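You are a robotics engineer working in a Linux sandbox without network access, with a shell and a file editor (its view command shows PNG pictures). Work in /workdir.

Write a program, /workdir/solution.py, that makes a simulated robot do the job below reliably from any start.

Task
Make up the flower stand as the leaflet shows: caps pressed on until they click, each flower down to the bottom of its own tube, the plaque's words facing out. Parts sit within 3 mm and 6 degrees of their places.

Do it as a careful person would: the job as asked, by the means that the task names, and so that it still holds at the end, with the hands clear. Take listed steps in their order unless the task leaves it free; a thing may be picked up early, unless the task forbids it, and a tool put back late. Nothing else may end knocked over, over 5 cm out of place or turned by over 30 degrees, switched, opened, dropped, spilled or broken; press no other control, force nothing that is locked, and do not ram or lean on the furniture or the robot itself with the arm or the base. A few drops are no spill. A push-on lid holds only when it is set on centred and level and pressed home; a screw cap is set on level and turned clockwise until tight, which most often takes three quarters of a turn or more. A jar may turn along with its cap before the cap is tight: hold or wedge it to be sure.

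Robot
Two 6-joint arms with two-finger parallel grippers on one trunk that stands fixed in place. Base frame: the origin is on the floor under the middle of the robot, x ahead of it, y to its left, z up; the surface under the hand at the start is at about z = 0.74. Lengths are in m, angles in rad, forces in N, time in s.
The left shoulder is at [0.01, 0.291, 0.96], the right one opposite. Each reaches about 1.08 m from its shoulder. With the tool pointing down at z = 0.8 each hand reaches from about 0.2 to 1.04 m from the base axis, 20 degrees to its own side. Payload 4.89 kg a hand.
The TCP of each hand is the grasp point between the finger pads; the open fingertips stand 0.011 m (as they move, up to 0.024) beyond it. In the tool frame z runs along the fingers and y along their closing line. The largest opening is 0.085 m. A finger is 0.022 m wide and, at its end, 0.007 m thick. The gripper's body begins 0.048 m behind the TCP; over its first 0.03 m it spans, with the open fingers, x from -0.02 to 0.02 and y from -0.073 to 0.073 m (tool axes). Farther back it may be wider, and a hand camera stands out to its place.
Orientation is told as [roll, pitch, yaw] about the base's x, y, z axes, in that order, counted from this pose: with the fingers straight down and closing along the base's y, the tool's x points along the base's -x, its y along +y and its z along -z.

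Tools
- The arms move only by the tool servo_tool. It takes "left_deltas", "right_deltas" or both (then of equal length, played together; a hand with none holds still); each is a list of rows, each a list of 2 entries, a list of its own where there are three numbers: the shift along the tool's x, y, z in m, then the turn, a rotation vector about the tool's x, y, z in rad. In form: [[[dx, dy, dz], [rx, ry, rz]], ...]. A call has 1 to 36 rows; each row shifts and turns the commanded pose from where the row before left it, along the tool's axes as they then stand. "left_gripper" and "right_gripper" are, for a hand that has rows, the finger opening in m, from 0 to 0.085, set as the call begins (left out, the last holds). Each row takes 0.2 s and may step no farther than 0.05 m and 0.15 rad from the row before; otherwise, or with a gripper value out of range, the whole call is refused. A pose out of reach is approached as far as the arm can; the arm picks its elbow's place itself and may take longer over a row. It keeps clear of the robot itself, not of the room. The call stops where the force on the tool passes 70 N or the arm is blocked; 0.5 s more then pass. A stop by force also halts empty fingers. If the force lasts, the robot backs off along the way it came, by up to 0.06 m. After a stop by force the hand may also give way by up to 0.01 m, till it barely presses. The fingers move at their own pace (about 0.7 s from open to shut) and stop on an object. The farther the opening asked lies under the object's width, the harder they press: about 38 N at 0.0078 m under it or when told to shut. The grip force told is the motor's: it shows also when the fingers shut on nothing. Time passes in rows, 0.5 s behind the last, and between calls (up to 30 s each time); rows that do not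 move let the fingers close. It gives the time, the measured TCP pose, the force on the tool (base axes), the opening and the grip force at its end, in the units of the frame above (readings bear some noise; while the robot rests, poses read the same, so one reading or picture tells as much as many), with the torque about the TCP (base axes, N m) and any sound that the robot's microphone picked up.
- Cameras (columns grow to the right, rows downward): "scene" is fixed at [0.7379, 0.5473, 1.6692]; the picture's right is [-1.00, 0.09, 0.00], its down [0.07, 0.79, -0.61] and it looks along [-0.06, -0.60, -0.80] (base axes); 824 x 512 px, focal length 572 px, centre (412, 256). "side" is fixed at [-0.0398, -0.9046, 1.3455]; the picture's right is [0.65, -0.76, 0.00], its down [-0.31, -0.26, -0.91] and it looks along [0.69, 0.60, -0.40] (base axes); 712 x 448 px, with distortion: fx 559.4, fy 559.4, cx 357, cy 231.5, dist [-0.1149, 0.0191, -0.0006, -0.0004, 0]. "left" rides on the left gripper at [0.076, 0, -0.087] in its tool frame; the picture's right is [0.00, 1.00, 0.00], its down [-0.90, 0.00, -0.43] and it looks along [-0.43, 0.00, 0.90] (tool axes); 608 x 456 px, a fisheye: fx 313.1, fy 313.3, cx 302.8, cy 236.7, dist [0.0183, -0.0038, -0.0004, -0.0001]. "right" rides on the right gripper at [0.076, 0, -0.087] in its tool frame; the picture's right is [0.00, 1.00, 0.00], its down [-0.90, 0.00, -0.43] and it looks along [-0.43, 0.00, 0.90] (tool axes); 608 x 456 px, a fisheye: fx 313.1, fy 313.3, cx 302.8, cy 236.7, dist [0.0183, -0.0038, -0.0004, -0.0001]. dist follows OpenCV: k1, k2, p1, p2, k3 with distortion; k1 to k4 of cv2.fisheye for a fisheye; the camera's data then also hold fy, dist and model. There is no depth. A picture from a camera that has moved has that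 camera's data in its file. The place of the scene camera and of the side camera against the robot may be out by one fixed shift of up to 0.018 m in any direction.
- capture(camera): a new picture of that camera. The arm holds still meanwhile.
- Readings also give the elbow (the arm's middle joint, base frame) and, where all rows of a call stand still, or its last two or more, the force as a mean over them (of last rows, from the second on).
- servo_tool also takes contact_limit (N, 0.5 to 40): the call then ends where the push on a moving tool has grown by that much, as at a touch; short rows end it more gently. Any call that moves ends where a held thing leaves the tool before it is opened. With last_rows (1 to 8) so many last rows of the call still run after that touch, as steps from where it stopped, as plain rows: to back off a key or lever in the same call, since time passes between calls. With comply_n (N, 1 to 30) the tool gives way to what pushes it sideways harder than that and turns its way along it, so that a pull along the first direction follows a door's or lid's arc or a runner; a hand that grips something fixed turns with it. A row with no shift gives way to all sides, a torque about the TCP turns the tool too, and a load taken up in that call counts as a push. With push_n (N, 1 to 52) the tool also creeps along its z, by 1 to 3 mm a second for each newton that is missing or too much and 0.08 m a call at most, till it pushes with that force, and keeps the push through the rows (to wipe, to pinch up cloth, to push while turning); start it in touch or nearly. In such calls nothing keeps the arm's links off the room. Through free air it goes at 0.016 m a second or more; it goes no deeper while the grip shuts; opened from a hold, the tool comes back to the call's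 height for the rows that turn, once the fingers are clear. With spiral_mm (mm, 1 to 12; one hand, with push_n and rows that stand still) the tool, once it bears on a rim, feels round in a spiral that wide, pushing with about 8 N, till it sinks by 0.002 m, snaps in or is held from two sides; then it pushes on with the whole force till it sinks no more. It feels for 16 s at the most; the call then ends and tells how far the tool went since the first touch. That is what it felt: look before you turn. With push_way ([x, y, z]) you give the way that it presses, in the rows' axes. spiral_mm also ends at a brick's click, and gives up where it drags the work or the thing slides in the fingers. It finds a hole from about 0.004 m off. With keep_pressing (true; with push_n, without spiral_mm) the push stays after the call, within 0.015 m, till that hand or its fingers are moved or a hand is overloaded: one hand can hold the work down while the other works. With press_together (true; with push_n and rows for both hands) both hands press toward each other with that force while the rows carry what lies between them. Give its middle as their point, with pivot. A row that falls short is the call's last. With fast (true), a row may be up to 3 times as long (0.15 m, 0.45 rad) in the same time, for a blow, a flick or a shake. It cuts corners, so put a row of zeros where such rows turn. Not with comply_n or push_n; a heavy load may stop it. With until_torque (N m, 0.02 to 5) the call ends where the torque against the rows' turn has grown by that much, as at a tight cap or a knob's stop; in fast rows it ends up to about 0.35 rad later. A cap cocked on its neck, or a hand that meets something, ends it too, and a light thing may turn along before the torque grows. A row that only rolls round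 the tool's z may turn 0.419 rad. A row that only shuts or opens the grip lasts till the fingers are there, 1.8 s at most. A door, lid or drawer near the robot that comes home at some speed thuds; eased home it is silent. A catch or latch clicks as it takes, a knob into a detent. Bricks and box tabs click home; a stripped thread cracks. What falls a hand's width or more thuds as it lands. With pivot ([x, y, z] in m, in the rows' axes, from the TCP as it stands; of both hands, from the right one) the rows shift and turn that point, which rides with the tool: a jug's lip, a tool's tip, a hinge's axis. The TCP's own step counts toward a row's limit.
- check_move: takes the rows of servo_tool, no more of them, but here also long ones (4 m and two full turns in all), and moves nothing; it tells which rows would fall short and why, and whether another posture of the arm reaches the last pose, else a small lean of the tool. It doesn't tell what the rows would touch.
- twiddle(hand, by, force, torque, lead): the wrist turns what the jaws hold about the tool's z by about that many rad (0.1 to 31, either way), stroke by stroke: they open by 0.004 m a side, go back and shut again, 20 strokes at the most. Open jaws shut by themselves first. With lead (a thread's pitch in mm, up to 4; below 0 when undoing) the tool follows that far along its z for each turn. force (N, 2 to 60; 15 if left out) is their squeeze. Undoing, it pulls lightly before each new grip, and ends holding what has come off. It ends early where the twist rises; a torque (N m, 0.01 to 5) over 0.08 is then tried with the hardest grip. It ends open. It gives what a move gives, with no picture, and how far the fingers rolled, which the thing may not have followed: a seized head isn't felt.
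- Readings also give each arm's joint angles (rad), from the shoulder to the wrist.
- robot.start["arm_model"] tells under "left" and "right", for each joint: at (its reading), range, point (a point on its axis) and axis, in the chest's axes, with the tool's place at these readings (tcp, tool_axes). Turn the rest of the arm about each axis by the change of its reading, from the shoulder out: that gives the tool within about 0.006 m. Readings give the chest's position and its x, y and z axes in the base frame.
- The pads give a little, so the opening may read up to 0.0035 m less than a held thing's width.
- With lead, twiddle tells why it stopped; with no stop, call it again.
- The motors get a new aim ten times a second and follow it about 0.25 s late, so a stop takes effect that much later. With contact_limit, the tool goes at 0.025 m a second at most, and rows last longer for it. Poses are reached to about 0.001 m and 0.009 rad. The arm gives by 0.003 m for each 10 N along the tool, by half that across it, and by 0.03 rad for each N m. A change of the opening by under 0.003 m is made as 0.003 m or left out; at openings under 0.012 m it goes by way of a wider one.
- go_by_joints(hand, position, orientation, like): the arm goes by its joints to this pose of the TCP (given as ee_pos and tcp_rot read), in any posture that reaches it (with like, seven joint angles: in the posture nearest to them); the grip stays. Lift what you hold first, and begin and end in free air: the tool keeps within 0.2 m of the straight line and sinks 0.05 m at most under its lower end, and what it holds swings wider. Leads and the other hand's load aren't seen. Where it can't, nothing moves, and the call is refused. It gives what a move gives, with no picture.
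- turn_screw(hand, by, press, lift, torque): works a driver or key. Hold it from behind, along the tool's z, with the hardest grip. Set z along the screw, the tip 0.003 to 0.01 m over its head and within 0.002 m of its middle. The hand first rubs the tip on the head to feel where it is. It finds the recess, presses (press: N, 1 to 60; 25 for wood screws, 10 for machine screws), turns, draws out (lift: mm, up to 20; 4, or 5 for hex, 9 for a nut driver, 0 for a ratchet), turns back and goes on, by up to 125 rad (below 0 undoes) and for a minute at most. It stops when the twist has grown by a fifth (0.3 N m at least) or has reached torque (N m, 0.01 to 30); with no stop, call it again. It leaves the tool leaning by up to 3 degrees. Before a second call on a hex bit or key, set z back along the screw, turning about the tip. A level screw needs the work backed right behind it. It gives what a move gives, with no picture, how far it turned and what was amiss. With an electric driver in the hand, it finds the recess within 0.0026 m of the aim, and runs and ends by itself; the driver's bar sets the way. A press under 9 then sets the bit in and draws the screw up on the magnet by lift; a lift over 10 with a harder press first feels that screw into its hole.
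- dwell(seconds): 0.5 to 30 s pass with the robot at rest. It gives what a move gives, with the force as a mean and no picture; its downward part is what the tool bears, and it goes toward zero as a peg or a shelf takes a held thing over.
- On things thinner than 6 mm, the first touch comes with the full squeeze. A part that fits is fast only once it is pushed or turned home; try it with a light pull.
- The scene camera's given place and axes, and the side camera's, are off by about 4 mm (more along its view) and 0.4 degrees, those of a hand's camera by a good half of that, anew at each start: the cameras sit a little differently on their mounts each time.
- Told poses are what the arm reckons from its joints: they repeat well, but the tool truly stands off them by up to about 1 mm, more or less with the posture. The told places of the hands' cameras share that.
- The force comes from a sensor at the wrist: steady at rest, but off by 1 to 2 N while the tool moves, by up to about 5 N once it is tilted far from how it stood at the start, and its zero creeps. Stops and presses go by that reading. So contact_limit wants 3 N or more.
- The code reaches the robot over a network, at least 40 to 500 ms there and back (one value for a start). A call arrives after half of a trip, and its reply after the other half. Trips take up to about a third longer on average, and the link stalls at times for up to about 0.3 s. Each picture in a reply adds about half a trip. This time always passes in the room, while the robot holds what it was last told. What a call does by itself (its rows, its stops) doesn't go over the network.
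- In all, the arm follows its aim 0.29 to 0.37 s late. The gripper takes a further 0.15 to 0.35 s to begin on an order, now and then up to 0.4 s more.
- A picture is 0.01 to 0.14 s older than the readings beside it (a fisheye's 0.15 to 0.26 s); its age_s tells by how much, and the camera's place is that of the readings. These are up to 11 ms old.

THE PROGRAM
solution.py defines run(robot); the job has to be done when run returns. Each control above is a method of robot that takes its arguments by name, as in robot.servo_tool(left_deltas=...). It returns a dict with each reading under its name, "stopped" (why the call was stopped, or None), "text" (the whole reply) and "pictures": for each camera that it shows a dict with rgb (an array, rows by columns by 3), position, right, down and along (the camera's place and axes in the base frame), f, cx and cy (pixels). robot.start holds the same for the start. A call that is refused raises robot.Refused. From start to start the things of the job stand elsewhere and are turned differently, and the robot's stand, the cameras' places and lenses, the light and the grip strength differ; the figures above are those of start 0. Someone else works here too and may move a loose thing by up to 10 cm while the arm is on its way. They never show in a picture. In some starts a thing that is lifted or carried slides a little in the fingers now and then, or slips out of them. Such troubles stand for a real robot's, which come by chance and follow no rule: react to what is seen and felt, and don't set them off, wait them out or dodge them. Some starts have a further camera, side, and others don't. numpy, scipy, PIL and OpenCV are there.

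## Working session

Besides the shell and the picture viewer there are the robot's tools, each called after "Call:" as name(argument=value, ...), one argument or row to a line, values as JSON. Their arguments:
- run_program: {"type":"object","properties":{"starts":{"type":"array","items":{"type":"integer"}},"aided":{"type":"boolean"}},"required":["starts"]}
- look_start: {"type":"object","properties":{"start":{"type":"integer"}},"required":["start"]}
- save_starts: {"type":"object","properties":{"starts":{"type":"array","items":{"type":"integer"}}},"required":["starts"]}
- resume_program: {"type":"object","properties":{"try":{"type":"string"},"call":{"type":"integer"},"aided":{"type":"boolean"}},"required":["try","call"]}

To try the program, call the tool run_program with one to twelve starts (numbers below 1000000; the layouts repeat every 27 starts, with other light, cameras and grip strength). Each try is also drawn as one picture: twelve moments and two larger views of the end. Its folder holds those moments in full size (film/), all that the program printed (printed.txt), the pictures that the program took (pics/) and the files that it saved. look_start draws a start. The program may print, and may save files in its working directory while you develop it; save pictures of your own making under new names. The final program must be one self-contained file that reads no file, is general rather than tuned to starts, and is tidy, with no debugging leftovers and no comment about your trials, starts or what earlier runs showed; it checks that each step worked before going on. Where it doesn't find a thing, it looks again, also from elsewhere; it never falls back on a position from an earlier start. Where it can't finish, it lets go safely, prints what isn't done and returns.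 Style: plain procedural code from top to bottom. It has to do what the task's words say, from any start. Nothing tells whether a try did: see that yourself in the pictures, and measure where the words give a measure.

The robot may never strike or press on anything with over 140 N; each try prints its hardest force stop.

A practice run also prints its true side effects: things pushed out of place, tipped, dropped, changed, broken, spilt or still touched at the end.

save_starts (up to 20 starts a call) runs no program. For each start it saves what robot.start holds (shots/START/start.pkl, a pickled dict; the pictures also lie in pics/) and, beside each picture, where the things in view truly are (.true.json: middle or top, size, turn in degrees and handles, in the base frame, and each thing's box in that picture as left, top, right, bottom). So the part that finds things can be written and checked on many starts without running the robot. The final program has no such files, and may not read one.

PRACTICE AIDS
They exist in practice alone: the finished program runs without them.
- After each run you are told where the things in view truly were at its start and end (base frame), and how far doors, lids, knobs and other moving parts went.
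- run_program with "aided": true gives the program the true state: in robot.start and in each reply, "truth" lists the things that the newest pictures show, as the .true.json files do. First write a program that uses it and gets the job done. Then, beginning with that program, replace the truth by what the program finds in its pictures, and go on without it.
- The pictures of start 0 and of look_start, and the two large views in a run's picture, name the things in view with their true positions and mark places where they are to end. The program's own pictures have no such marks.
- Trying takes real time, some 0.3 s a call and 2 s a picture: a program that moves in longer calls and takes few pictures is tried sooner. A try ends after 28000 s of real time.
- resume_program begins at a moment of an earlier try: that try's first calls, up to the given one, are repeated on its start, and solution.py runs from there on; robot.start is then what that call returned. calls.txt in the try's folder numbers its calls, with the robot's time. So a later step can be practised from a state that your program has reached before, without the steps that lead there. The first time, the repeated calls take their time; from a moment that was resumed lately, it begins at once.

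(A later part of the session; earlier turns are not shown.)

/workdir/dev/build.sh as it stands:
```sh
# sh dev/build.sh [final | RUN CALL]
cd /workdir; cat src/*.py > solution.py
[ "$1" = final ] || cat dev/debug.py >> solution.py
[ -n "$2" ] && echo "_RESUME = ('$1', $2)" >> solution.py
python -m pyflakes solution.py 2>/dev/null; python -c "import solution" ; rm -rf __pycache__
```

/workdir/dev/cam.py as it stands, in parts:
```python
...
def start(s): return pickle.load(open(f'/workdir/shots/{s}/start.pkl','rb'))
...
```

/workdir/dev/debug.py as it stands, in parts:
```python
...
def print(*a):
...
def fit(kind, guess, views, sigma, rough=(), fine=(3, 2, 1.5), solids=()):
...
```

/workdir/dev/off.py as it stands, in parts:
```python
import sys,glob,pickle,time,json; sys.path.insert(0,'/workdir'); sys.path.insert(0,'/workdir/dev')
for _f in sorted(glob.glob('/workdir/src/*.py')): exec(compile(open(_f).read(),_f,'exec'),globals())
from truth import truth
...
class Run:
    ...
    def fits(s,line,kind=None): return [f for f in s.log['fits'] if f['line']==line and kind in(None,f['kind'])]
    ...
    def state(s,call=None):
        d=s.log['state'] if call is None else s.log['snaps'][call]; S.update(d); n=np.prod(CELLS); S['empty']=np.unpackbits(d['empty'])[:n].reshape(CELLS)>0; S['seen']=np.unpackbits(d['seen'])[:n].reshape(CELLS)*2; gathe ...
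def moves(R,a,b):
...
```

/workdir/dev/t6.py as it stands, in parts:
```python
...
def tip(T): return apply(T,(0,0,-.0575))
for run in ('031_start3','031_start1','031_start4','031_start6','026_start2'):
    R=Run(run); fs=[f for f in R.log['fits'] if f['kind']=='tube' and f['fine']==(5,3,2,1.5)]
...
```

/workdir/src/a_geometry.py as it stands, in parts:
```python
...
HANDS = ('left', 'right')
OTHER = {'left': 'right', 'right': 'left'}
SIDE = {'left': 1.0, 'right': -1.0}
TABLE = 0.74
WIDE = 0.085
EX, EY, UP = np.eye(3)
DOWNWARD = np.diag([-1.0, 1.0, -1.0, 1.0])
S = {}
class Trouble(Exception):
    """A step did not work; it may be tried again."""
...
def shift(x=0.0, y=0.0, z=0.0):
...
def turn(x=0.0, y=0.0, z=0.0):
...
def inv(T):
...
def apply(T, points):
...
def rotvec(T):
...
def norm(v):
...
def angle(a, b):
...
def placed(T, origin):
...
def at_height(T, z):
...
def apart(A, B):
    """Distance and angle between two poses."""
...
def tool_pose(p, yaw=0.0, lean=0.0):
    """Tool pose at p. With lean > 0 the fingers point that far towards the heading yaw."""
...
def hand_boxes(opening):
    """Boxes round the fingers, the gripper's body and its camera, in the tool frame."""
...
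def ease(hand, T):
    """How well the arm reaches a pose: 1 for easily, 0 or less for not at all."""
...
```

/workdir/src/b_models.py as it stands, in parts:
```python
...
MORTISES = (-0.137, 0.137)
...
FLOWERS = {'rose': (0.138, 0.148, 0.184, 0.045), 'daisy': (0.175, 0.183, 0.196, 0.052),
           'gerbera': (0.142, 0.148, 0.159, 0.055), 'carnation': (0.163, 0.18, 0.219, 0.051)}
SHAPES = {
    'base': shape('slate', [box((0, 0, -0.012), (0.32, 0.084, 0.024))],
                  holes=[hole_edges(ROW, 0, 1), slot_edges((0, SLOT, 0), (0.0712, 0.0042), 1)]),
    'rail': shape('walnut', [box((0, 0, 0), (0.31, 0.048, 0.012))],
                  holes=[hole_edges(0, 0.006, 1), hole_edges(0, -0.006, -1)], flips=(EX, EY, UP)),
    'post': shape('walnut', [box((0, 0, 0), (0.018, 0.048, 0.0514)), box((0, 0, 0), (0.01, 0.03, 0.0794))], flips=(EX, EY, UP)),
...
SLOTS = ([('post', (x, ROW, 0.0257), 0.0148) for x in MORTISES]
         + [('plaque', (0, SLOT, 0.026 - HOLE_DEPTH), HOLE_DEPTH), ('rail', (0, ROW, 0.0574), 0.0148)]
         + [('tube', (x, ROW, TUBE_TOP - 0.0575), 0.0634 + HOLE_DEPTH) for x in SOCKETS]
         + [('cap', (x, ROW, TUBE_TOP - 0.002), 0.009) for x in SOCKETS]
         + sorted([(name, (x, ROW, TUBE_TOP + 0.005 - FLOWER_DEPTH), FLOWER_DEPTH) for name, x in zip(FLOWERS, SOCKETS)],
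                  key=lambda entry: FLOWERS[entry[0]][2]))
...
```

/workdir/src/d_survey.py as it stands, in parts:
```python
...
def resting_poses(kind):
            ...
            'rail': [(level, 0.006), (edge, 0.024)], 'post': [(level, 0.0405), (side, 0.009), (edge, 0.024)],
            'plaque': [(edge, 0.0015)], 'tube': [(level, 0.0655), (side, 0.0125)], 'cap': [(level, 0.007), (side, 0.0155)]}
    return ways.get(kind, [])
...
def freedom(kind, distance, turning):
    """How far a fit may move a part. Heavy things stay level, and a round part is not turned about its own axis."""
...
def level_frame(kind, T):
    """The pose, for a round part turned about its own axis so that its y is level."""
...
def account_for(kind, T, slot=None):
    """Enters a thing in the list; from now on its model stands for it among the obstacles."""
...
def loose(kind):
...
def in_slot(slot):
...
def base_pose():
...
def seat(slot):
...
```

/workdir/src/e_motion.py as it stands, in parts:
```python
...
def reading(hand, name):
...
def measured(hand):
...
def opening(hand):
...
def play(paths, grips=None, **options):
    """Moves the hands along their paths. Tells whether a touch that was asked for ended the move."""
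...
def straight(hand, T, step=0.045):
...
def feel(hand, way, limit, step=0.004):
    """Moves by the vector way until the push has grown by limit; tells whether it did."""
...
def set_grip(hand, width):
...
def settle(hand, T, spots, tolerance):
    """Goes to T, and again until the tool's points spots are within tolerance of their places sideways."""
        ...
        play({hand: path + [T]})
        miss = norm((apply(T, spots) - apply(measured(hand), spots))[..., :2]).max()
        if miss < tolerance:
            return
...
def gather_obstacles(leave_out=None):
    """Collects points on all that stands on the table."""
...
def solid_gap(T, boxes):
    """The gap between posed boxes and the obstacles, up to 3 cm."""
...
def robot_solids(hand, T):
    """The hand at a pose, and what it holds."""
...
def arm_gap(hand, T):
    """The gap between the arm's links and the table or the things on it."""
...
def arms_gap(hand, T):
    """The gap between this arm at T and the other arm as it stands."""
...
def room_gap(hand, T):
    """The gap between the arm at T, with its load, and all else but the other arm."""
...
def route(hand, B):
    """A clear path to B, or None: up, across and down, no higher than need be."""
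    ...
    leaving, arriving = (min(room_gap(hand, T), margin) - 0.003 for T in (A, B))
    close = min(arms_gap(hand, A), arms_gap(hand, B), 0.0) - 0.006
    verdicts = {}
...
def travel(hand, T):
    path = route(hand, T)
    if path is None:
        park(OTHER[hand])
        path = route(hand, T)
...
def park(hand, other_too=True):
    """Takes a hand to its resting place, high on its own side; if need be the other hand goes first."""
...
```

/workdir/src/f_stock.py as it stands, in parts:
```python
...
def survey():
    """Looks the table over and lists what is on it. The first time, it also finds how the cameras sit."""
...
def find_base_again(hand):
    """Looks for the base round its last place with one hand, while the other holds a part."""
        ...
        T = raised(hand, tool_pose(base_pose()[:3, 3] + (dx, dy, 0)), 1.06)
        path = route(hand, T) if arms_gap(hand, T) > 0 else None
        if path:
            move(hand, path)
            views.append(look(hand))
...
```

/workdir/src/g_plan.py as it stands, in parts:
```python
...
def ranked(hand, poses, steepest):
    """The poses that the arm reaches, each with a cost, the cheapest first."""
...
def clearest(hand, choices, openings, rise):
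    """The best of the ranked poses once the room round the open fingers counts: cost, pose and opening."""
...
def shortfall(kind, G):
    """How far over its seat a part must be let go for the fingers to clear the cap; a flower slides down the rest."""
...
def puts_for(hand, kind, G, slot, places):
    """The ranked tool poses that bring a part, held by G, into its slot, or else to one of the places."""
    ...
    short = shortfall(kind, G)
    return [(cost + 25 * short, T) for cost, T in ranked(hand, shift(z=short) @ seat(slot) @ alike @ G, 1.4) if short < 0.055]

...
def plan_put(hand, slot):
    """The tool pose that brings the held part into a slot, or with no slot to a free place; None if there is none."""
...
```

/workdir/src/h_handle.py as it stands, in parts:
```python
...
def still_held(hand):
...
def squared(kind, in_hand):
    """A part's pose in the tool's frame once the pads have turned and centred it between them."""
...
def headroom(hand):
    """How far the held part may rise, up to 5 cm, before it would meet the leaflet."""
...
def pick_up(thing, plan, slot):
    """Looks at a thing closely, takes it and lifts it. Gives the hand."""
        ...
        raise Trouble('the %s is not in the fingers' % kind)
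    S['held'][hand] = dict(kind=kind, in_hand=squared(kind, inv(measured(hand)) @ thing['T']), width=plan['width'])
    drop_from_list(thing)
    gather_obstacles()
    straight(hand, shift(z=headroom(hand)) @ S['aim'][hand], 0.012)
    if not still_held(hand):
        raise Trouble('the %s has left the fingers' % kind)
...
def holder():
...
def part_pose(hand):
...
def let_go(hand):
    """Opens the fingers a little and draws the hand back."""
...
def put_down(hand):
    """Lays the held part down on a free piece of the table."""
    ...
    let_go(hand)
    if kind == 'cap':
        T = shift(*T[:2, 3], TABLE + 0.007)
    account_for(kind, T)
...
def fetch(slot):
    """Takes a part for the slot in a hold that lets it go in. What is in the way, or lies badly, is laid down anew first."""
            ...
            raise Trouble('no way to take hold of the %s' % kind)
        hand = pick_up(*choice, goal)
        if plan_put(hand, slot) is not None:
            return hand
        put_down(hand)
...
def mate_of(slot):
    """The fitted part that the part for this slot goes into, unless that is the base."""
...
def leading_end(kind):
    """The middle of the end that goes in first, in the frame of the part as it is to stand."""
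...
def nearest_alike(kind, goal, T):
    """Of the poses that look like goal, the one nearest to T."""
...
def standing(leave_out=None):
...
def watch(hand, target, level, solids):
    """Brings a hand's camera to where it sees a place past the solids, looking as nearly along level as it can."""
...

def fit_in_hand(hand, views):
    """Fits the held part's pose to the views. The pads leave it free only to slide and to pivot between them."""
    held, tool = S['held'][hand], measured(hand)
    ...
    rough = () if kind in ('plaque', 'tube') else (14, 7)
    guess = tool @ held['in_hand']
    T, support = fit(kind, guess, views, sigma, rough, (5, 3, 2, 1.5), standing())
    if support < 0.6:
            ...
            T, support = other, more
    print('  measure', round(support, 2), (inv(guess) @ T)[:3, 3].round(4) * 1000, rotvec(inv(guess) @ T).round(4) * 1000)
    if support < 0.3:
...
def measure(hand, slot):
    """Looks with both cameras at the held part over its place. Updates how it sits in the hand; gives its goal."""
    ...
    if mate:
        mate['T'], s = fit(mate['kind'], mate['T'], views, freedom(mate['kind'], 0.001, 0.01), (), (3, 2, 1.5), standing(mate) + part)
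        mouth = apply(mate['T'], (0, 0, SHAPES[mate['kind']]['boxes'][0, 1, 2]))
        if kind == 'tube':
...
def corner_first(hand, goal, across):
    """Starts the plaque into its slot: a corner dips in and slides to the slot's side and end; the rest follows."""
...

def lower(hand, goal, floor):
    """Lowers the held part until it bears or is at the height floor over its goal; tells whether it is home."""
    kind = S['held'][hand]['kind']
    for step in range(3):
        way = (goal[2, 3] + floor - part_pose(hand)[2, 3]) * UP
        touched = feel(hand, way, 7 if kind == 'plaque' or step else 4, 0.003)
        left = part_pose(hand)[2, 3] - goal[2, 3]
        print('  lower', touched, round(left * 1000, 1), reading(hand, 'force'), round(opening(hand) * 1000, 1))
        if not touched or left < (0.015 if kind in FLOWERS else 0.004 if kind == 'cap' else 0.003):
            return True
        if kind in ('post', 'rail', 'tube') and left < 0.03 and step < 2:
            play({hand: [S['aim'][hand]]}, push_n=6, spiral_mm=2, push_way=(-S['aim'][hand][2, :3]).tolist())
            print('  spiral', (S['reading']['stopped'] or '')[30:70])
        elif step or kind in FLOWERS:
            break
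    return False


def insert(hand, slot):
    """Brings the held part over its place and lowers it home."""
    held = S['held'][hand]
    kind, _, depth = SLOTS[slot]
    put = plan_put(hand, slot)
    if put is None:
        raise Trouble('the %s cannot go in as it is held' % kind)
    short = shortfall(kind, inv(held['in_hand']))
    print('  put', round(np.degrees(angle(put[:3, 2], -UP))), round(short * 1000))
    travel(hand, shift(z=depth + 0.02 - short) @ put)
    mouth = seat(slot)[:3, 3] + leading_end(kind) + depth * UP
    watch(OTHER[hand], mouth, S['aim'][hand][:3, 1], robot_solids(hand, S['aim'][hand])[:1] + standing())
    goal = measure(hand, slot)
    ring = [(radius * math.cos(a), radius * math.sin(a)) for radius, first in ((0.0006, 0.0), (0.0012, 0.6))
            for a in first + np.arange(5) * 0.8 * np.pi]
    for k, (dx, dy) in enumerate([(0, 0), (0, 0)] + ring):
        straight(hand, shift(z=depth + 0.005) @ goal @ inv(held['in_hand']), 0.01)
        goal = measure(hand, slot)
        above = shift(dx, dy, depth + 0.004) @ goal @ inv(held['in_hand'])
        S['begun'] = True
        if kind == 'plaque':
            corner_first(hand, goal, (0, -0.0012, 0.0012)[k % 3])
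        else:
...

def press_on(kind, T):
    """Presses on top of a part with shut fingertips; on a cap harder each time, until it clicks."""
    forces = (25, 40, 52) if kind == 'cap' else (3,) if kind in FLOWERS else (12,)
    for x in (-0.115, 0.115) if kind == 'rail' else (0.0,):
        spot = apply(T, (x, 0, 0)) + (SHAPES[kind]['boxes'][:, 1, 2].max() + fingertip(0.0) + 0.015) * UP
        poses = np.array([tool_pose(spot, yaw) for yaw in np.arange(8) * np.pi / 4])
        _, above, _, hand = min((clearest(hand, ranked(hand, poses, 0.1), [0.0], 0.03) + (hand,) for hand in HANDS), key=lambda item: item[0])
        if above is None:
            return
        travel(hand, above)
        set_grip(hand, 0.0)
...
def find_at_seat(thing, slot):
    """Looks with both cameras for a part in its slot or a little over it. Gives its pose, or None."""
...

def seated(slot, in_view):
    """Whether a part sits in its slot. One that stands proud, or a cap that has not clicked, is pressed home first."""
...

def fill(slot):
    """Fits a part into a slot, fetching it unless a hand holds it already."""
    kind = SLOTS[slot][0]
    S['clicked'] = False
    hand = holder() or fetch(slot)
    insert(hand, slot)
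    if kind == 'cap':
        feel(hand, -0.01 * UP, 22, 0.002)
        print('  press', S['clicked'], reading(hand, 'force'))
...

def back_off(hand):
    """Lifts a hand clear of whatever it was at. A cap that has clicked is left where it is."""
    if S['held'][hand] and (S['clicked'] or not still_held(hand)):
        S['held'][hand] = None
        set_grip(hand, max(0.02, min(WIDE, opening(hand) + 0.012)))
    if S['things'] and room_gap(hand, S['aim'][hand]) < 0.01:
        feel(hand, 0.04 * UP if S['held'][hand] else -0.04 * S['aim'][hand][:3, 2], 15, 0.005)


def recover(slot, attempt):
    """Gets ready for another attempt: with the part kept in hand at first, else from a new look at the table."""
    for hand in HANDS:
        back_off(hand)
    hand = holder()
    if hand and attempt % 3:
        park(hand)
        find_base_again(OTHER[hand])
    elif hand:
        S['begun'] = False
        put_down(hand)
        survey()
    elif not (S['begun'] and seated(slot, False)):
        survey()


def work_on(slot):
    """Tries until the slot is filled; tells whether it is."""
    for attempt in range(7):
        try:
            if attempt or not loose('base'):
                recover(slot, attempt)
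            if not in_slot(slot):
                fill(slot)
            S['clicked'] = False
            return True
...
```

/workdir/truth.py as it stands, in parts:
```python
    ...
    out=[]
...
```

Call:
resume_program(
  try="031_start4",
  call=340,
)

```text
start 4: the program ran to its end; ended at 683 s after 38 calls; force stops 0; side effects: none; picture: runs/033_start4/film.png
truly, at the start (base frame, m): slate stand base middle [0.759, 0.016, 0.752], turned -89.0 degrees; stand post middle [0.908, 0.166, 0.78], turned 176.0 degrees; stand post middle [0.545, 0.169, 0.78], turned -86.0 degrees; top rail middle [0.651, -0.088, 0.746], turned 98.0 degrees; water tube middle [0.903, 0.445, 0.805], turned -90.0 degrees; short rose middle [0.883, -0.099, 0.752], turned 43.0 degrees; water tube middle [0.903, 0.385, 0.805], turned -90.0 degrees; short daisy middle [0.91, -0.461, 0.754], turned 144.0 degrees; water tube middle [0.902, 0.325, 0.805], turned -90.0 degrees; short gerbera middle [0.743, -0.448, 0.755], turned 148.0 degrees; water tube middle [0.902, 0.265, 0.805], turned -90.0 degrees; short carnation middle [1.02, -0.338, 0.754], turned -162.0 degrees; gift plaque middle [0.747, -0.258, 0.772], turned -76.0 degrees; tube cap middle [0.6, 0.114, 0.747], turned 16.0 degrees; tube cap middle [0.644, 0.174, 0.747], turned -90.0 degrees; tube cap middle [0.975, 0.3, 0.747], turned 23.0 degrees
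truly, at the end (base frame, m): slate stand base middle [0.759, 0.016, 0.752], turned -89.0 degrees; stand post middle [0.768, -0.121, 0.79], turned 91.0 degrees; stand post middle [0.767, 0.153, 0.79], turned -90.0 degrees; top rail middle [0.768, 0.016, 0.822], turned 90.0 degrees; water tube middle [0.767, 0.11, 0.805], turned -152.0 degrees; short rose middle [0.883, -0.099, 0.752], turned 43.0 degrees; water tube middle [0.767, -0.015, 0.805], turned -106.0 degrees; short daisy middle [0.91, -0.461, 0.754], turned 144.0 degrees; water tube middle [0.767, 0.047, 0.806], turned -152.0 degrees; short gerbera middle [0.743, -0.448, 0.755], turned 148.0 degrees; water tube middle [0.768, -0.077, 0.805], turned -119.0 degrees; short carnation middle [1.02, -0.338, 0.754], turned -162.0 degrees; gift plaque middle [0.729, 0.016, 0.774], turned -90.0 degrees; tube cap middle [0.6, 0.114, 0.747], turned 16.0 degrees; tube cap middle [0.644, 0.174, 0.747], turned -90.0 degrees; tube cap middle [0.975, 0.3, 0.747], turned 23.0 degrees
placed 9 cpu 8 |
```

```bash
cd /workdir && cat runs/033*/log.txt | cut -c1-150; python - <<'EOF'
exec(open('/workdir/dev/off.py').read())
R=Run('033_start4'); moves(R,4,99)
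EOF
```

```text
0 FILL 8 cap call 340 t 615
1   look cap 0.88 [ 1.  15.4]
2   plan left 0.04 [0.734 0.45  0.767] 0 0.055
3   grip 18.5 35.1
4   put 0 0
5   base [((0.95), [0.3, 0.8]), ((0.93), [0.9, 0.6])]
6   mate 0.55 [0.5, 0.3]
7   measure 0.48 [ 2.8  0.1 -5.4] [-1.000e-01 -1.135e+02 -0.000e+00]
8   base [((0.8), [0.5, 1.2]), ((0.94), [0.7, 0.4])]
9   mate 0.55 [1.0, 0.2]
10   measure 0.8 [-0.9 -0.8  3.4] [ 0.3 50.9 -0. ]
11   lower True 0.4 [-0.2, -0.5, 1.1] 31.5
12   press False [0.1, -0.5, 16.7]
13   base [((0.83), [0.1, 0.7]), ((0.92), [0.8, 0.2])]
14   seated [(0.95), (0.95), (0.35)] [0.1 0.3 1.2] 0.1
15   press 25 True -16.5
16   base [((0.95), [0.4, 0.7]), ((0.9), [0.8, 0.8])]
17   seated [(0.94), (0.31), (0.39)] [0.2 0.1 0. ] 0.3
354 L4 l 6 [734.  450.  817.4] miss [-0.2 -0.5 -0.8] [1. 1. 4.] F [-0.5, -0.7, -0.4] w18.5  
355 L5 l 15 [765.9 109.2 907.4] miss [-0.5  0.1 -1. ] [ 2. -1. -1.] F [-0.8, -0.8, 0.4] w18.5  
356 L5 r 19 [709.7   9.1 989.7] miss [ 1.1 -0.   0.9] [-3.  4. 11.] F [-0.2, -1.1, 0.3] w85.0  
359 L8 l 2 [766.4 109.9 897.8] miss [-0.5  0.6 -1.2] [0. 2. 2.] F [0.1, -0.4, 0.0] w29.7  
362 L11 l 2 [767.  110.1 894. ] miss [-0.2 -0.  -0.7] [ 4.  0. -1.] F [-0.2, -0.3, 0.1] w31.5  
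363 L11 l 6 [767.5 110.1 882.1] miss [ 0.3 -0.   2.7] [ 4.  0. -1.] F [-0.2, -0.5, 1.1] w31.5 {'contact_limit': 4} stopped in row 6 (left hand): the force on the tool changed by as much as was asked; the commanded pose now lies on the row's line, as far along as th
364 L12 l 5 [768.2 109.6 881.2] miss [ 1.  -0.5  9.1] [ 5. -8. -1.] F [0.1, -0.5, 16.7] w31.5 {'contact_limit': 22} 
365 L13 l 1 [768.5 109.6 880.6] miss [ 1.3 -0.5  8.5] [ 3. -8. -1.] F [0.2, -0.2, 0.4] w42.7 {'left_gripper': 0.043} 
366 L13 l 5 [769.7 110.3 916.8] miss [-0.3  0.2 -0.2] [-2. -3. -1.] F [-0.1, -0.2, 0.2] w42.7  
369 L15 l 2 [766.5 109.4 907.4] miss [ 0.1 -0.  -0.9] [ 2. -0. -2.] F [-0.4, -0.9, 0.1] w42.7  
370 L15 l 1 [766.5 109.4 907.5] miss [ 0.1 -0.  -0.8] [ 2. -0. -2.] F [-0.6, -0.7, 0.0] w0.0 {'left_gripper': 0.0} 
371 L15 l 2 [766.5 109.4 907.5] miss [ 0.1 -0.  -0.8] [ 2. -0. -2.] F [-0.5, -0.8, 0.3] w0.0  
372 L15 l 15 [767.4 108.8 891.8] miss [ 1.  -0.6 28.5] [ 5. -7. -2.] F [-1.1, -0.6, 3.6] w0.0 {'contact_limit': 25} stopped in row 12 (left hand): the force on the tool changed by as much as was asked; the commanded pose now lies on the row's line, as far along as t
373 L16 l 2 [766.6 109.3 907.3] miss [ 0.2 -0.1 -1. ] [-2. -2. -2.] F [-0.3, -0.4, 0.2] w0.0  
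374 L16 l 23 [773.  147.8 940.3] miss [-0.1  0.2 -0.7] [-1. -2.  1.] F [0.0, 0.8, -1.0] w0.0  
375 L16 l 1 [773.  147.8 940.3] miss [-0.1  0.2 -0.7] [-1. -2.  1.] F [0.2, 0.8, -0.9] w85.0 {'left_gripper': 0.085} 
376 L16 r 22 [761.8  52.1 929.7] miss [ 1.3 -0.9  0.5] [ 4. -3. 11.] F [0.0, -1.0, 1.2] w85.0  
```

```bash
cd /workdir && cat > solution.py <<'EOF'
def run(robot):
    print(robot.start['text'][:1100])
    robot.capture(camera='left'); robot.capture(camera='right')
EOF
python - <<'EOF'
exec(open('/workdir/dev/off.py').read())
R=Run('031_start4')
for line in (133,136):
    f=R.fits(line,'cap')[0]; print(f['T'][:3,3]*1e3,rotvec(f['T']@inv(level_frame('cap',f['T'])))*0, f['T'][:3,2]*1e3,[ (t[:3,3]*1e3) for i,t in f['views']])
f=R.fits(135,'tube')[0]; print(f['T'][:3,3]*1e3,f['T'][:3,2]*1e3)
EOF
```

```text
[767.37 109.84 888.11] [-0.  0.  0.] [ -5.51   1.89 999.98] [array([767.76, 109.68, 910.12]), array([708.64,   8.34, 989.21])]
[767.17 109.6  874.85] [-0.  0.  0.] [ -8.69   1.6  999.96] [array([767.61, 109.53, 896.28]), array([708.66,   8.52, 989.27])]
[767.13 109.96 804.79] [ -0.9   -8.3  999.97]
```

Call:
resume_program(
  try="031_start4",
  call=367,
)

```text
start 4: the program ran to its end; ended at 661 s after 2 calls; force stops 0; side effects: ts cap3 is still touched; picture: runs/034_start4/film.png
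truly, at the start (base frame, m): slate stand base middle [0.759, 0.016, 0.752], turned -89.0 degrees; stand post middle [0.908, 0.166, 0.78], turned 176.0 degrees; stand post middle [0.545, 0.169, 0.78], turned -86.0 degrees; top rail middle [0.651, -0.088, 0.746], turned 98.0 degrees; water tube middle [0.903, 0.445, 0.805], turned -90.0 degrees; short rose middle [0.883, -0.099, 0.752], turned 43.0 degrees; water tube middle [0.903, 0.385, 0.805], turned -90.0 degrees; short daisy middle [0.91, -0.461, 0.754], turned 144.0 degrees; water tube middle [0.902, 0.325, 0.805], turned -90.0 degrees; short gerbera middle [0.743, -0.448, 0.755], turned 148.0 degrees; water tube middle [0.902, 0.265, 0.805], turned -90.0 degrees; short carnation middle [1.02, -0.338, 0.754], turned -162.0 degrees; gift plaque middle [0.747, -0.258, 0.772], turned -76.0 degrees; tube cap middle [0.6, 0.114, 0.747], turned 16.0 degrees; tube cap middle [0.644, 0.174, 0.747], turned -90.0 degrees; tube cap middle [0.975, 0.3, 0.747], turned 23.0 degrees
truly, at the end (base frame, m): slate stand base middle [0.759, 0.016, 0.752], turned -89.0 degrees; stand post middle [0.769, -0.123, 0.791], turned 90.0 degrees; stand post middle [0.767, 0.151, 0.791], turned -90.0 degrees; top rail middle [0.768, 0.012, 0.823], turned 90.0 degrees; water tube middle [0.768, 0.106, 0.805], turned -150.0 degrees; short rose middle [0.883, -0.099, 0.752], turned 43.0 degrees; water tube middle [0.768, -0.018, 0.806], turned -107.0 degrees; short daisy middle [0.91, -0.461, 0.754], turned 144.0 degrees; water tube middle [0.767, 0.044, 0.806], turned -151.0 degrees; short gerbera middle [0.743, -0.448, 0.755], turned 148.0 degrees; water tube middle [0.768, -0.08, 0.806], turned -118.0 degrees; short carnation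 middle [1.02, -0.338, 0.754], turned -162.0 degrees; gift plaque middle [0.729, 0.016, 0.774], turned -90.0 degrees; tube cap middle [0.6, 0.114, 0.747], turned 16.0 degrees; tube cap middle [0.644, 0.174, 0.747], turned -90.0 degrees; tube cap middle [0.975, 0.3, 0.747], turned 23.0 degrees
time: 660.2
left_ee_pos: [0.7704, 0.1096, 0.9035]
left_tcp_rot: [-0.005, -0.01, 0.012]
left_force: [2.6, -4.1, 66.4]
left_moment: [-1.01, -0.33, 0.04]
left_gripper_width: 0.0123
left_gripper_force: 34.9
left_joint angles: [0.236, 0.754, 0.0, 1.145, 1.908, 1.567, 0.248]
left_elbow: [0.341, 0.3448, 1.27]
right_ee_pos: [0.7072, 0.0087, 0.9904]
right_tcp_rot: [0.002, -0.726, 1.045]
right_force: [0.0, -1.6, 0.1]
right_moment: [0.19, -0.01, 0.03]
right_gripper_width: 0.0851
right_gripper_force: 0.0
right_joint angles: [0.26, 0.517, 0.0, 1.627, 2.7, 1.08, -0.642]
right_elbow: [0.2611, -0.359, 1.33]
left joints allow a turn about the tool's z of: [3.316, -2.793]
chest position: [-0.0014, -0.0004, 0.9601]
chest axes: [[1.0, 0.0, 0.0017], [0.0, 1.0, 0.0003], [-0.0017, -0.0003, 1.0]]
```

```bash
cd /workdir && grep -n "FILL\|TROUBLE" runs/031_start3/log.txt | tail -14 | cut -c1-100; python - <<'EOF'
exec(open('/workdir/dev/off.py').read())
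R=Run('031_start3'); c=sorted(R.log['snaps'])[7]; R.state(c); print(c); h=holder(); H=S['held'][h]; print(H['in_hand'], base_pose()[:3,3]*1e3)
P=puts_for(h,'tube',inv(H['in_hand']),5,None); print(len(P))
for cost,T in P[:3]:
    print(cost,T[:3,3]*1e3,ease(h,shift(z=.1)@T),arm_gap(h,T),solid_gap(T,hand_boxes(.037)))
tree=S['obstacles']; n=tree.data[tree.query_ball_point(seat(5)[:3,3]+.05*UP,.02)]; print(len(n),n[:5])
print([(t['kind'],t['slot'],(t['T'][:3,3]*1e3).round()) for t in S['things'] if t['kind'] in('rail','post','tube')])
EOF
```

```text
47:46 FILL 3 rail call 161 t 350
59:58 FILL 4 tube call 189 t 401
73:72 FILL 5 tube call 222 t 462
152:151 TROUBLE the tube does not go in
154:153 FILL 5 tube call 395 t 817
155:154 TROUBLE the tube cannot go in as it is held
156:155 FILL 5 tube call 403 t 828
157:156 TROUBLE the tube cannot go in as it is held
158:157 TROUBLE no place to put the tube down
159:158 FILL 5 tube call 411 t 839
160:159 TROUBLE the tube cannot go in as it is held
161:160 FILL 5 tube call 419 t 850
162:161 TROUBLE the tube cannot go in as it is held
163:162 TROUBLE no place to put the tube down
395
[[-1.    0.    0.07  0.  ]
 [ 0.    1.   -0.    0.  ]
 [-0.07 -0.   -1.    0.05]
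 [ 0.    0.    0.    1.  ]] [609.99 -56.18 763.63]
23
0.006494858107012661 [621.1  -27.88 852.88] 1.0 0.14499999999999996 -0.0001294265991724792
0.009461214836204549 [621.65 -27.1  852.88] 1.0 0.14499999999999996 -1.842557348785863e-05
0.011588929162755463 [620.35 -28.48 852.88] 1.0 0.14499999999999996 -0.00014834602491964506
0 []
[('tube', None, array([741., 262., 806.])), ('tube', None, array([733., 199., 806.])), ('post', 0, array([620.,  81., 790.])), ('post', 1, array([ 616., -193.,  789.])), ('rail', 3, array([616., -56., 822.])), ('tube', 4, array([620.,  37., 805.]))]
```

```bash
cd /workdir && python - <<'EOF'
def edit(p):
    global s,path
    path='/workdir/src/'+p; s=open(path).read()
def rep(a,b):
    global s
    assert a in s,a
    s=s.replace(a,b); open(path,'w').write(s)
def swap(a,b,new):
    global s
    i=s.index(a); j=s.index(b,i) if b else len(s)
    s=s[:i]+new+s[j:]; open(path,'w').write(s)
edit('e_motion.py')
rep("close = min(arms_gap(hand, A), arms_gap(hand, B), 0.0) - 0.006","close = min(arms_gap(hand, A), 0.0) - 0.006")
rep("""    path = route(hand, T)
    if path is None:
        park(OTHER[hand])""","""    path = route(hand, T) if arms_gap(hand, T) > 0 else None
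    if path is None:
        park(OTHER[hand])""")
rep("""        miss = norm((apply(T, spots) - apply(measured(hand), spots))[..., :2]).max()
""","""        if norm(reading(hand, 'force')) > 9 or apart(T, measured(hand))[0] > 0.006:
            S['aim'][hand] = measured(hand)
            raise Trouble('the %s hand met something' % hand)
        miss = norm((apply(T, spots) - apply(measured(hand), spots))[..., :2]).max()
""")
edit('d_survey.py')
rep("'tube': [(level, 0.0655), (side, 0.0125)]","'tube': [(level, 0.0655), (level, 0.0575), (side, 0.0125)]")
edit('g_plan.py')
rep("""    return [(cost + 25 * short, T) for cost, T in ranked(hand, shift(z=short) @ seat(slot) @ alike @ G, 1.4) if short < 0.055]""",
"""    puts = ranked(hand, shift(z=short) @ seat(slot) @ alike @ G, 0.6 if kind == 'cap' else 1.4)
    return [(cost + 25 * short, T) for cost, T in puts if short < 0.055]""")
edit('h_handle.py')
rep("""    S['held'][hand] = dict(kind=kind, in_hand=squared(kind, inv(measured(hand)) @ thing['T']), width=plan['width'])
""","""    in_hand = squared(kind, inv(measured(hand)) @ thing['T'])
    S['held'][hand] = dict(kind=kind, in_hand=in_hand, as_taken=in_hand, width=plan['width'])
""")
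rep("""    straight(hand, shift(z=headroom(hand)) @ S['aim'][hand], 0.012)
""","""    if feel(hand, headroom(hand) * UP, 10, 0.005):
        let_go(hand)
        raise Trouble('the %s does not come free' % kind)
""")
rep("""        hand = pick_up(*choice, goal)
        if plan_put(hand, slot) is not None:
""","""        doubtful = kind == 'cap' and choice[0]['T'][2, 3] > TABLE + 0.011
        hand = pick_up(*choice, goal)
        if not doubtful and plan_put(hand, slot) is not None:
""")
swap("    guess = tool @ held['in_hand']\n","    print('  measure'","""
    def fitted(in_hand):
        return fit(kind, tool @ in_hand, views, sigma, rough, (5, 3, 2, 1.5), standing())

    guess = tool @ held['in_hand']
    T, support = fitted(held['as_taken'])
    slides = [shift(x, 0, z + 0.015) @ turn(y=pivot) @ shift(z=-0.015) for x, z, pivot in
              itertools.product((0, -0.006, 0.006), (0, 0.006, 0.012), (0, -0.1, 0.1, -0.2, 0.2))]
    for others, lead in ((slides[:1], 0.03), (slides, 0.08)):
        other, more = max((fitted(D @ held['in_hand']) for D in others), key=lambda item: item[1])
        if more > support + lead:
            T, support = other, more
        if support > 0.62:
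            break
""")
rep("""        mate['T'], s = fit(mate['kind'], mate['T'], views, freedom(mate['kind'], 0.001, 0.01), (), (3, 2, 1.5), standing(mate) + part)
""","""        guess = nearest_alike(mate['kind'], seat(mate['slot']), mate['T'])
        mate['T'], s = fit(mate['kind'], guess, views, freedom(mate['kind'], 0.001, 0.01), (), (4, 2.5, 1.5), standing(mate) + part)
""")
rep("""    fit_in_hand(hand, views)
    return""","""    if kind != 'cap' or opening(hand) > 0.028:  # a squashed cap has not its own outline
        fit_in_hand(hand, views)
    return""")
swap("def lower(","def press_on",'''def lower(hand, goal, floor):
    """Lowers the held part until it bears or is at the height floor over its goal; tells whether it is in."""
    kind = S['held'][hand]['kind']
    well_in = 0.015 if kind in FLOWERS else 0.005 if kind == 'cap' else 0.008
    for step in range(3):
        touched = feel(hand, (goal[2, 3] + floor - part_pose(hand)[2, 3]) * UP, 7 if kind == 'plaque' or step else 4, 0.003)
        left = part_pose(hand)[2, 3] - goal[2, 3]
        print('  lower', touched, round(left * 1000, 1), reading(hand, 'force'), round(opening(hand) * 1000, 1))
        if not touched or S['clicked'] or left < (well_in if step or kind in ('cap', *FLOWERS) else 0.003):
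            return True
        if kind in ('post', 'rail', 'tube') and well_in < left < 0.03 and step < 2:
            play({hand: [S['aim'][hand]]}, push_n=6, spiral_mm=2, push_way=(-S['aim'][hand][2, :3]).tolist())
            print('  spiral', (S['reading']['stopped'] or '')[30:70])
        elif step or kind in FLOWERS:
            break
    return False


def hover(hand, T):
    """Takes the held part to a pose just over its place, minding a touch."""
    lifted = at_height(T, max(T[2, 3], S['aim'][hand][2, 3]))
    straight(hand, lifted, 0.01)
    if feel(hand, (T - lifted)[:3, 3], 5, 0.005):
        play({hand: [shift(z=0.004) @ S['aim'][hand]] * 2})


def insert(hand, slot):
    """Brings the held part over its place and lowers it in."""
    held = S['held'][hand]
    kind, _, depth = SLOTS[slot]
    put = plan_put(hand, slot)
    if put is None:
        raise Trouble('the %s cannot go in as it is held' % kind)
    short = shortfall(kind, inv(held['in_hand']))
    print('  put', round(np.degrees(angle(put[:3, 2], -UP))), round(short * 1000))
    travel(hand, shift(z=depth + 0.022 - short) @ put)
    mouth = seat(slot)[:3, 3] + leading_end(kind) + depth * UP
    watch(OTHER[hand], mouth, S['aim'][hand][:3, 1], robot_solids(hand, S['aim'][hand])[:1] + standing())
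    goal = measure(hand, slot)
    hover(hand, shift(z=depth + 0.005) @ goal @ inv(held['in_hand']))
    ring = [(0.0008 * math.cos(a), 0.0008 * math.sin(a)) for a in np.arange(5) * 0.8 * np.pi]
    for k, (dx, dy) in enumerate([(0, 0), (0, 0)] + ring):
        goal = measure(hand, slot)
        above = shift(dx, dy, depth + 0.004) @ goal @ inv(held['in_hand'])
        S['begun'] = True
        if kind == 'plaque':
            corner_first(hand, goal, (0, -0.0012, 0.0012)[k % 3])
        else:
            spots = goal[:3, 3] + leading_end(kind) + {'tube': [0 * UP, 0.06 * UP], 'rail': np.outer(MORTISES, goal[:3, 0])}.get(kind, 0 * UP)
            settle(hand, above, apply(held['in_hand'] @ inv(goal), spots), 0.0006 if kind in ('rail', *FLOWERS) else 0.0003)
        if lower(hand, goal, shortfall(kind, inv(held['in_hand'])) if kind in FLOWERS else -0.003):
            return
        play({hand: [shift(z=0.002) @ S['aim'][hand]] * 2})
        if feel(hand, max(0.001, above[2, 3] + 0.001 - S['aim'][hand][2, 3]) * UP, 6, 0.005):
            return  # it sticks in its hole, so it is pressed home rather than pulled out
    raise Trouble('the %s does not go in' % kind)


''')
rep("""    for x in (-0.115, 0.115) if kind == 'rail' else (0.0,):""","""    for x in (-0.121, 0.121) if kind == 'rail' else (0.0,):""")
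rep("""        poses = np.array([tool_pose(spot, yaw) for yaw in np.arange(8) * np.pi / 4])
        _, above, _, hand = min((clearest(hand, ranked(hand, poses, 0.1), [0.0], 0.03) + (hand,) for hand in HANDS), key=lambda item: item[0])
        if above is None:
            return
""","""        poses = np.array([placed(turn(z=k * np.pi / 2) @ base_pose() @ DOWNWARD, spot) for k in ((0, 2) if kind == 'rail' else range(4))])
        ways = {hand: clearest(hand, ranked(hand, poses, 0.1), [0.0], 0.03) for hand in HANDS}
        hand = min(HANDS, key=lambda hand: ways[hand][0] + 3 * norm(S['aim'][hand][:3, 3] - spot))
        above = ways[hand][1]
        if above is None:
            return
""")
swap("def seated","def fill",'''def lying_at(slot):
    """The loose parts of the slot's kind that are listed upright in it, or just over it."""
    kind, goal = SLOTS[slot][0], seat(slot)
    return [thing for thing in loose(kind) if norm((thing['T'] - goal)[:2, 3]) < 0.01 and abs(thing['T'][2, 2]) > 0.9
            and abs(thing['T'][2, 3] - goal[2, 3]) < 0.02]


def seated(slot, in_view):
    """Whether a part sits in its slot. One that stands proud, or a cap that has not clicked, is pressed home first."""
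    kind = SLOTS[slot][0]
    thing = in_slot(slot) or next(iter(lying_at(slot)), None) or account_for(kind, seat(slot))
    fast = S['clicked'] or kind != 'cap'
    for k in range(4):
        gather_obstacles()
        top = apply(thing['T'], SHAPES[kind]['boxes'][-1].mean(0))
        for hand in HANDS if k or not in_view else ():
            watch(hand, top, (turn(z=0.8 * SIDE[hand] + 0.4 * k) @ base_pose())[:3, 1], standing(thing))
        T = find_at_seat(thing, slot)
        if T is not None:
            thing['T'] = T
            distance, tilt = apart(T, nearest_alike(kind, seat(slot), T))
            gather_obstacles()
            if distance < 0.0028 and T[2, 3] < seat(slot)[2, 3] + 0.0022 and tilt < 0.09 and fast:
                thing['slot'] = slot
                break
            press_on(kind, T)
            fast = True
    S['begun'] = False
    return thing['slot'] == slot


''')
rep("""    S['clicked'] = False
    hand = holder() or fetch(slot)
""","""    S['clicked'] = False
    if not holder() and lying_at(slot) and seated(slot, False):
        return
    hand = holder() or fetch(slot)
""")
rep("feel(hand, -0.01 * UP, 22, 0.002)","feel(hand, -0.016 * UP, 25, 0.002)")
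rep("    if kind == 'cap':\n        feel(hand, -0.016","    if kind == 'cap' and not S['clicked']:\n        feel(hand, -0.016")
swap("def back_off","def work_on",'''def back_off(hand):
    """Lifts a hand clear of whatever it was at. A part that sticks, or a cap that has clicked, is left where it is."""
    held = S['held'][hand]
    if held and still_held(hand) and not S['clicked']:
        if room_gap(hand, S['aim'][hand]) > 0.01:
            return
        play({hand: [shift(z=0.002) @ measured(hand)] * 2})
        if not feel(hand, (0.11 if held['kind'] in ('tube', *FLOWERS) else 0.04) * UP, 8, 0.005):
            return
    if held:
        S['held'][hand] = None
        set_grip(hand, min(WIDE, max(held['width'], opening(hand)) + 0.012))
    if S['things'] and (held or room_gap(hand, S['aim'][hand]) < 0.01):
        play({hand: [measured(hand) @ shift(z=-0.003)] * 2})
        feel(hand, -0.04 * S['aim'][hand][:3, 2], 10, 0.005)


def recover(slot, attempt):
    """Gets ready for another attempt: with the part kept in hand if that is likely to help, else from a new look at the table."""
    for hand in HANDS:
        back_off(hand)
    hand = holder()
    if hand and attempt % 3 and (not S['begun'] or SLOTS[slot][0] in ('tube', 'plaque')):
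        park(hand)
        find_base_again(OTHER[hand])
    elif hand:
        S['begun'] = False
        put_down(hand)
        survey()
    elif not (S['begun'] and seated(slot, False)):
        survey()


''')
rep("""            S['clicked'] = False
            return True
""","""            if SLOTS[slot][0] == 'tube' and SLOTS[slot + 1][0] == 'cap':
                seated(mate_of(slot)['slot'], False)  # the tubes may have drawn the rail up
            S['clicked'] = False
            return True
""")
EOF
sh dev/build.sh; sed -n '/FILL 12/,$p' runs/031_start1/log.txt | grep -v "  base \[" | sed 's/  */ /g' | cut -c1-100 | tr '\n' '|'
```

```text
187 FILL 12 gerbera call 448 t 913|188 short 3.8 12 [1.2, 1.4, 0.3]|189 look gerbera 0.87 [1.1 5.9]|190 plan right 2.34 [ 0.703 -0.544 0.775] 20 0.029|191 grip 4.8 3.6|192 put 60 28|194 mate 0.83 [-0.4, 0.6]|195 measure 0.7 [-0.7 -0.2 0.7] [-1.1 27.7 0. ]|197 mate 0.84 [-0.6, 0.3]|198 measure 0.73 [-0.3 -0.5 -0.6] [-1.9 6.2 -0. ]|199 lower False 29.4 [-2.0, 1.6, -0.8] 4.5|201 bloom 1 0.87 -2.0|202 FILL 13 rose call 481 t 983|203 look rose 0.91 [ 1.5 18.1]|204 plan right 2.01 [ 0.475 -0.241 0.772] 23 0.029|205 grip 4.8 3.5|206 put 60 14|208 mate 0.74 [1.0, 0.6]|209 measure 0.89 [ 0.9 -0.6 0.7] [-3. 10.7 -0. ]|211 mate 0.85 [0.6, 0.6]|212 measure 0.9 [-0.2 0. 1.6] [-2.5 0. -0. ]|213 lower False 15.4 [-1.6, 1.4, -0.8] 4.8|214 bloom 1 0.8 -4.0|216 bloom 1 0.91 -2.0|217 FILL 14 daisy call 513 t 1054|218 look daisy 0.98 [ 0.5 15.6]|219 plan right 1.63 [ 0.848 -0.386 0.774] 23 0.029|220 grip 4.8 4.1|221 put 60 0|223 mate 0.86 [-0.1, -0.5]|224 measure 0.89 [ 0.1 -0.4 2.7] [-0.3 6.1 -0. ]|226 mate 0.91 [-0.2, -0.4]|227 measure 0.86 [-0.4 -0.3 2.8] [-1.4 4.2 0. ]|228 lower True 6.0 [-1.9, 1.2, -1.0] 4.5|231 bloom 2 0.73 -1.0|232 FILL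 15 carnation call 556 t 1159|233 short 4.9 9 [0.2, -0.4, -0.2]|234 look carnation 0.93 [2.1 2.4]|235 plan right 1.4 [ 0.62 -0.436 0.773] 24 0.029|236 grip 4.8 3.8|237 put 60 0|239 mate 0.92 [-0.5, 0.1]|240 measure 0.93 [-0.7 -0.1 1.3] [-5. 12.7 0. ]|242 mate 0.93 [-0.6, 0.1]|243 measure 0.73 [ 0.4 -0.3 0.1] [ 1.1 -1.2 0. ]|244 lower True 2.4 [-1.5, 1.5, -1.0] 4.5|245 bloom 1 0.85 -3.0|247 bloom 1 0.89 -4.0|248 The flower stand is made up.|
```

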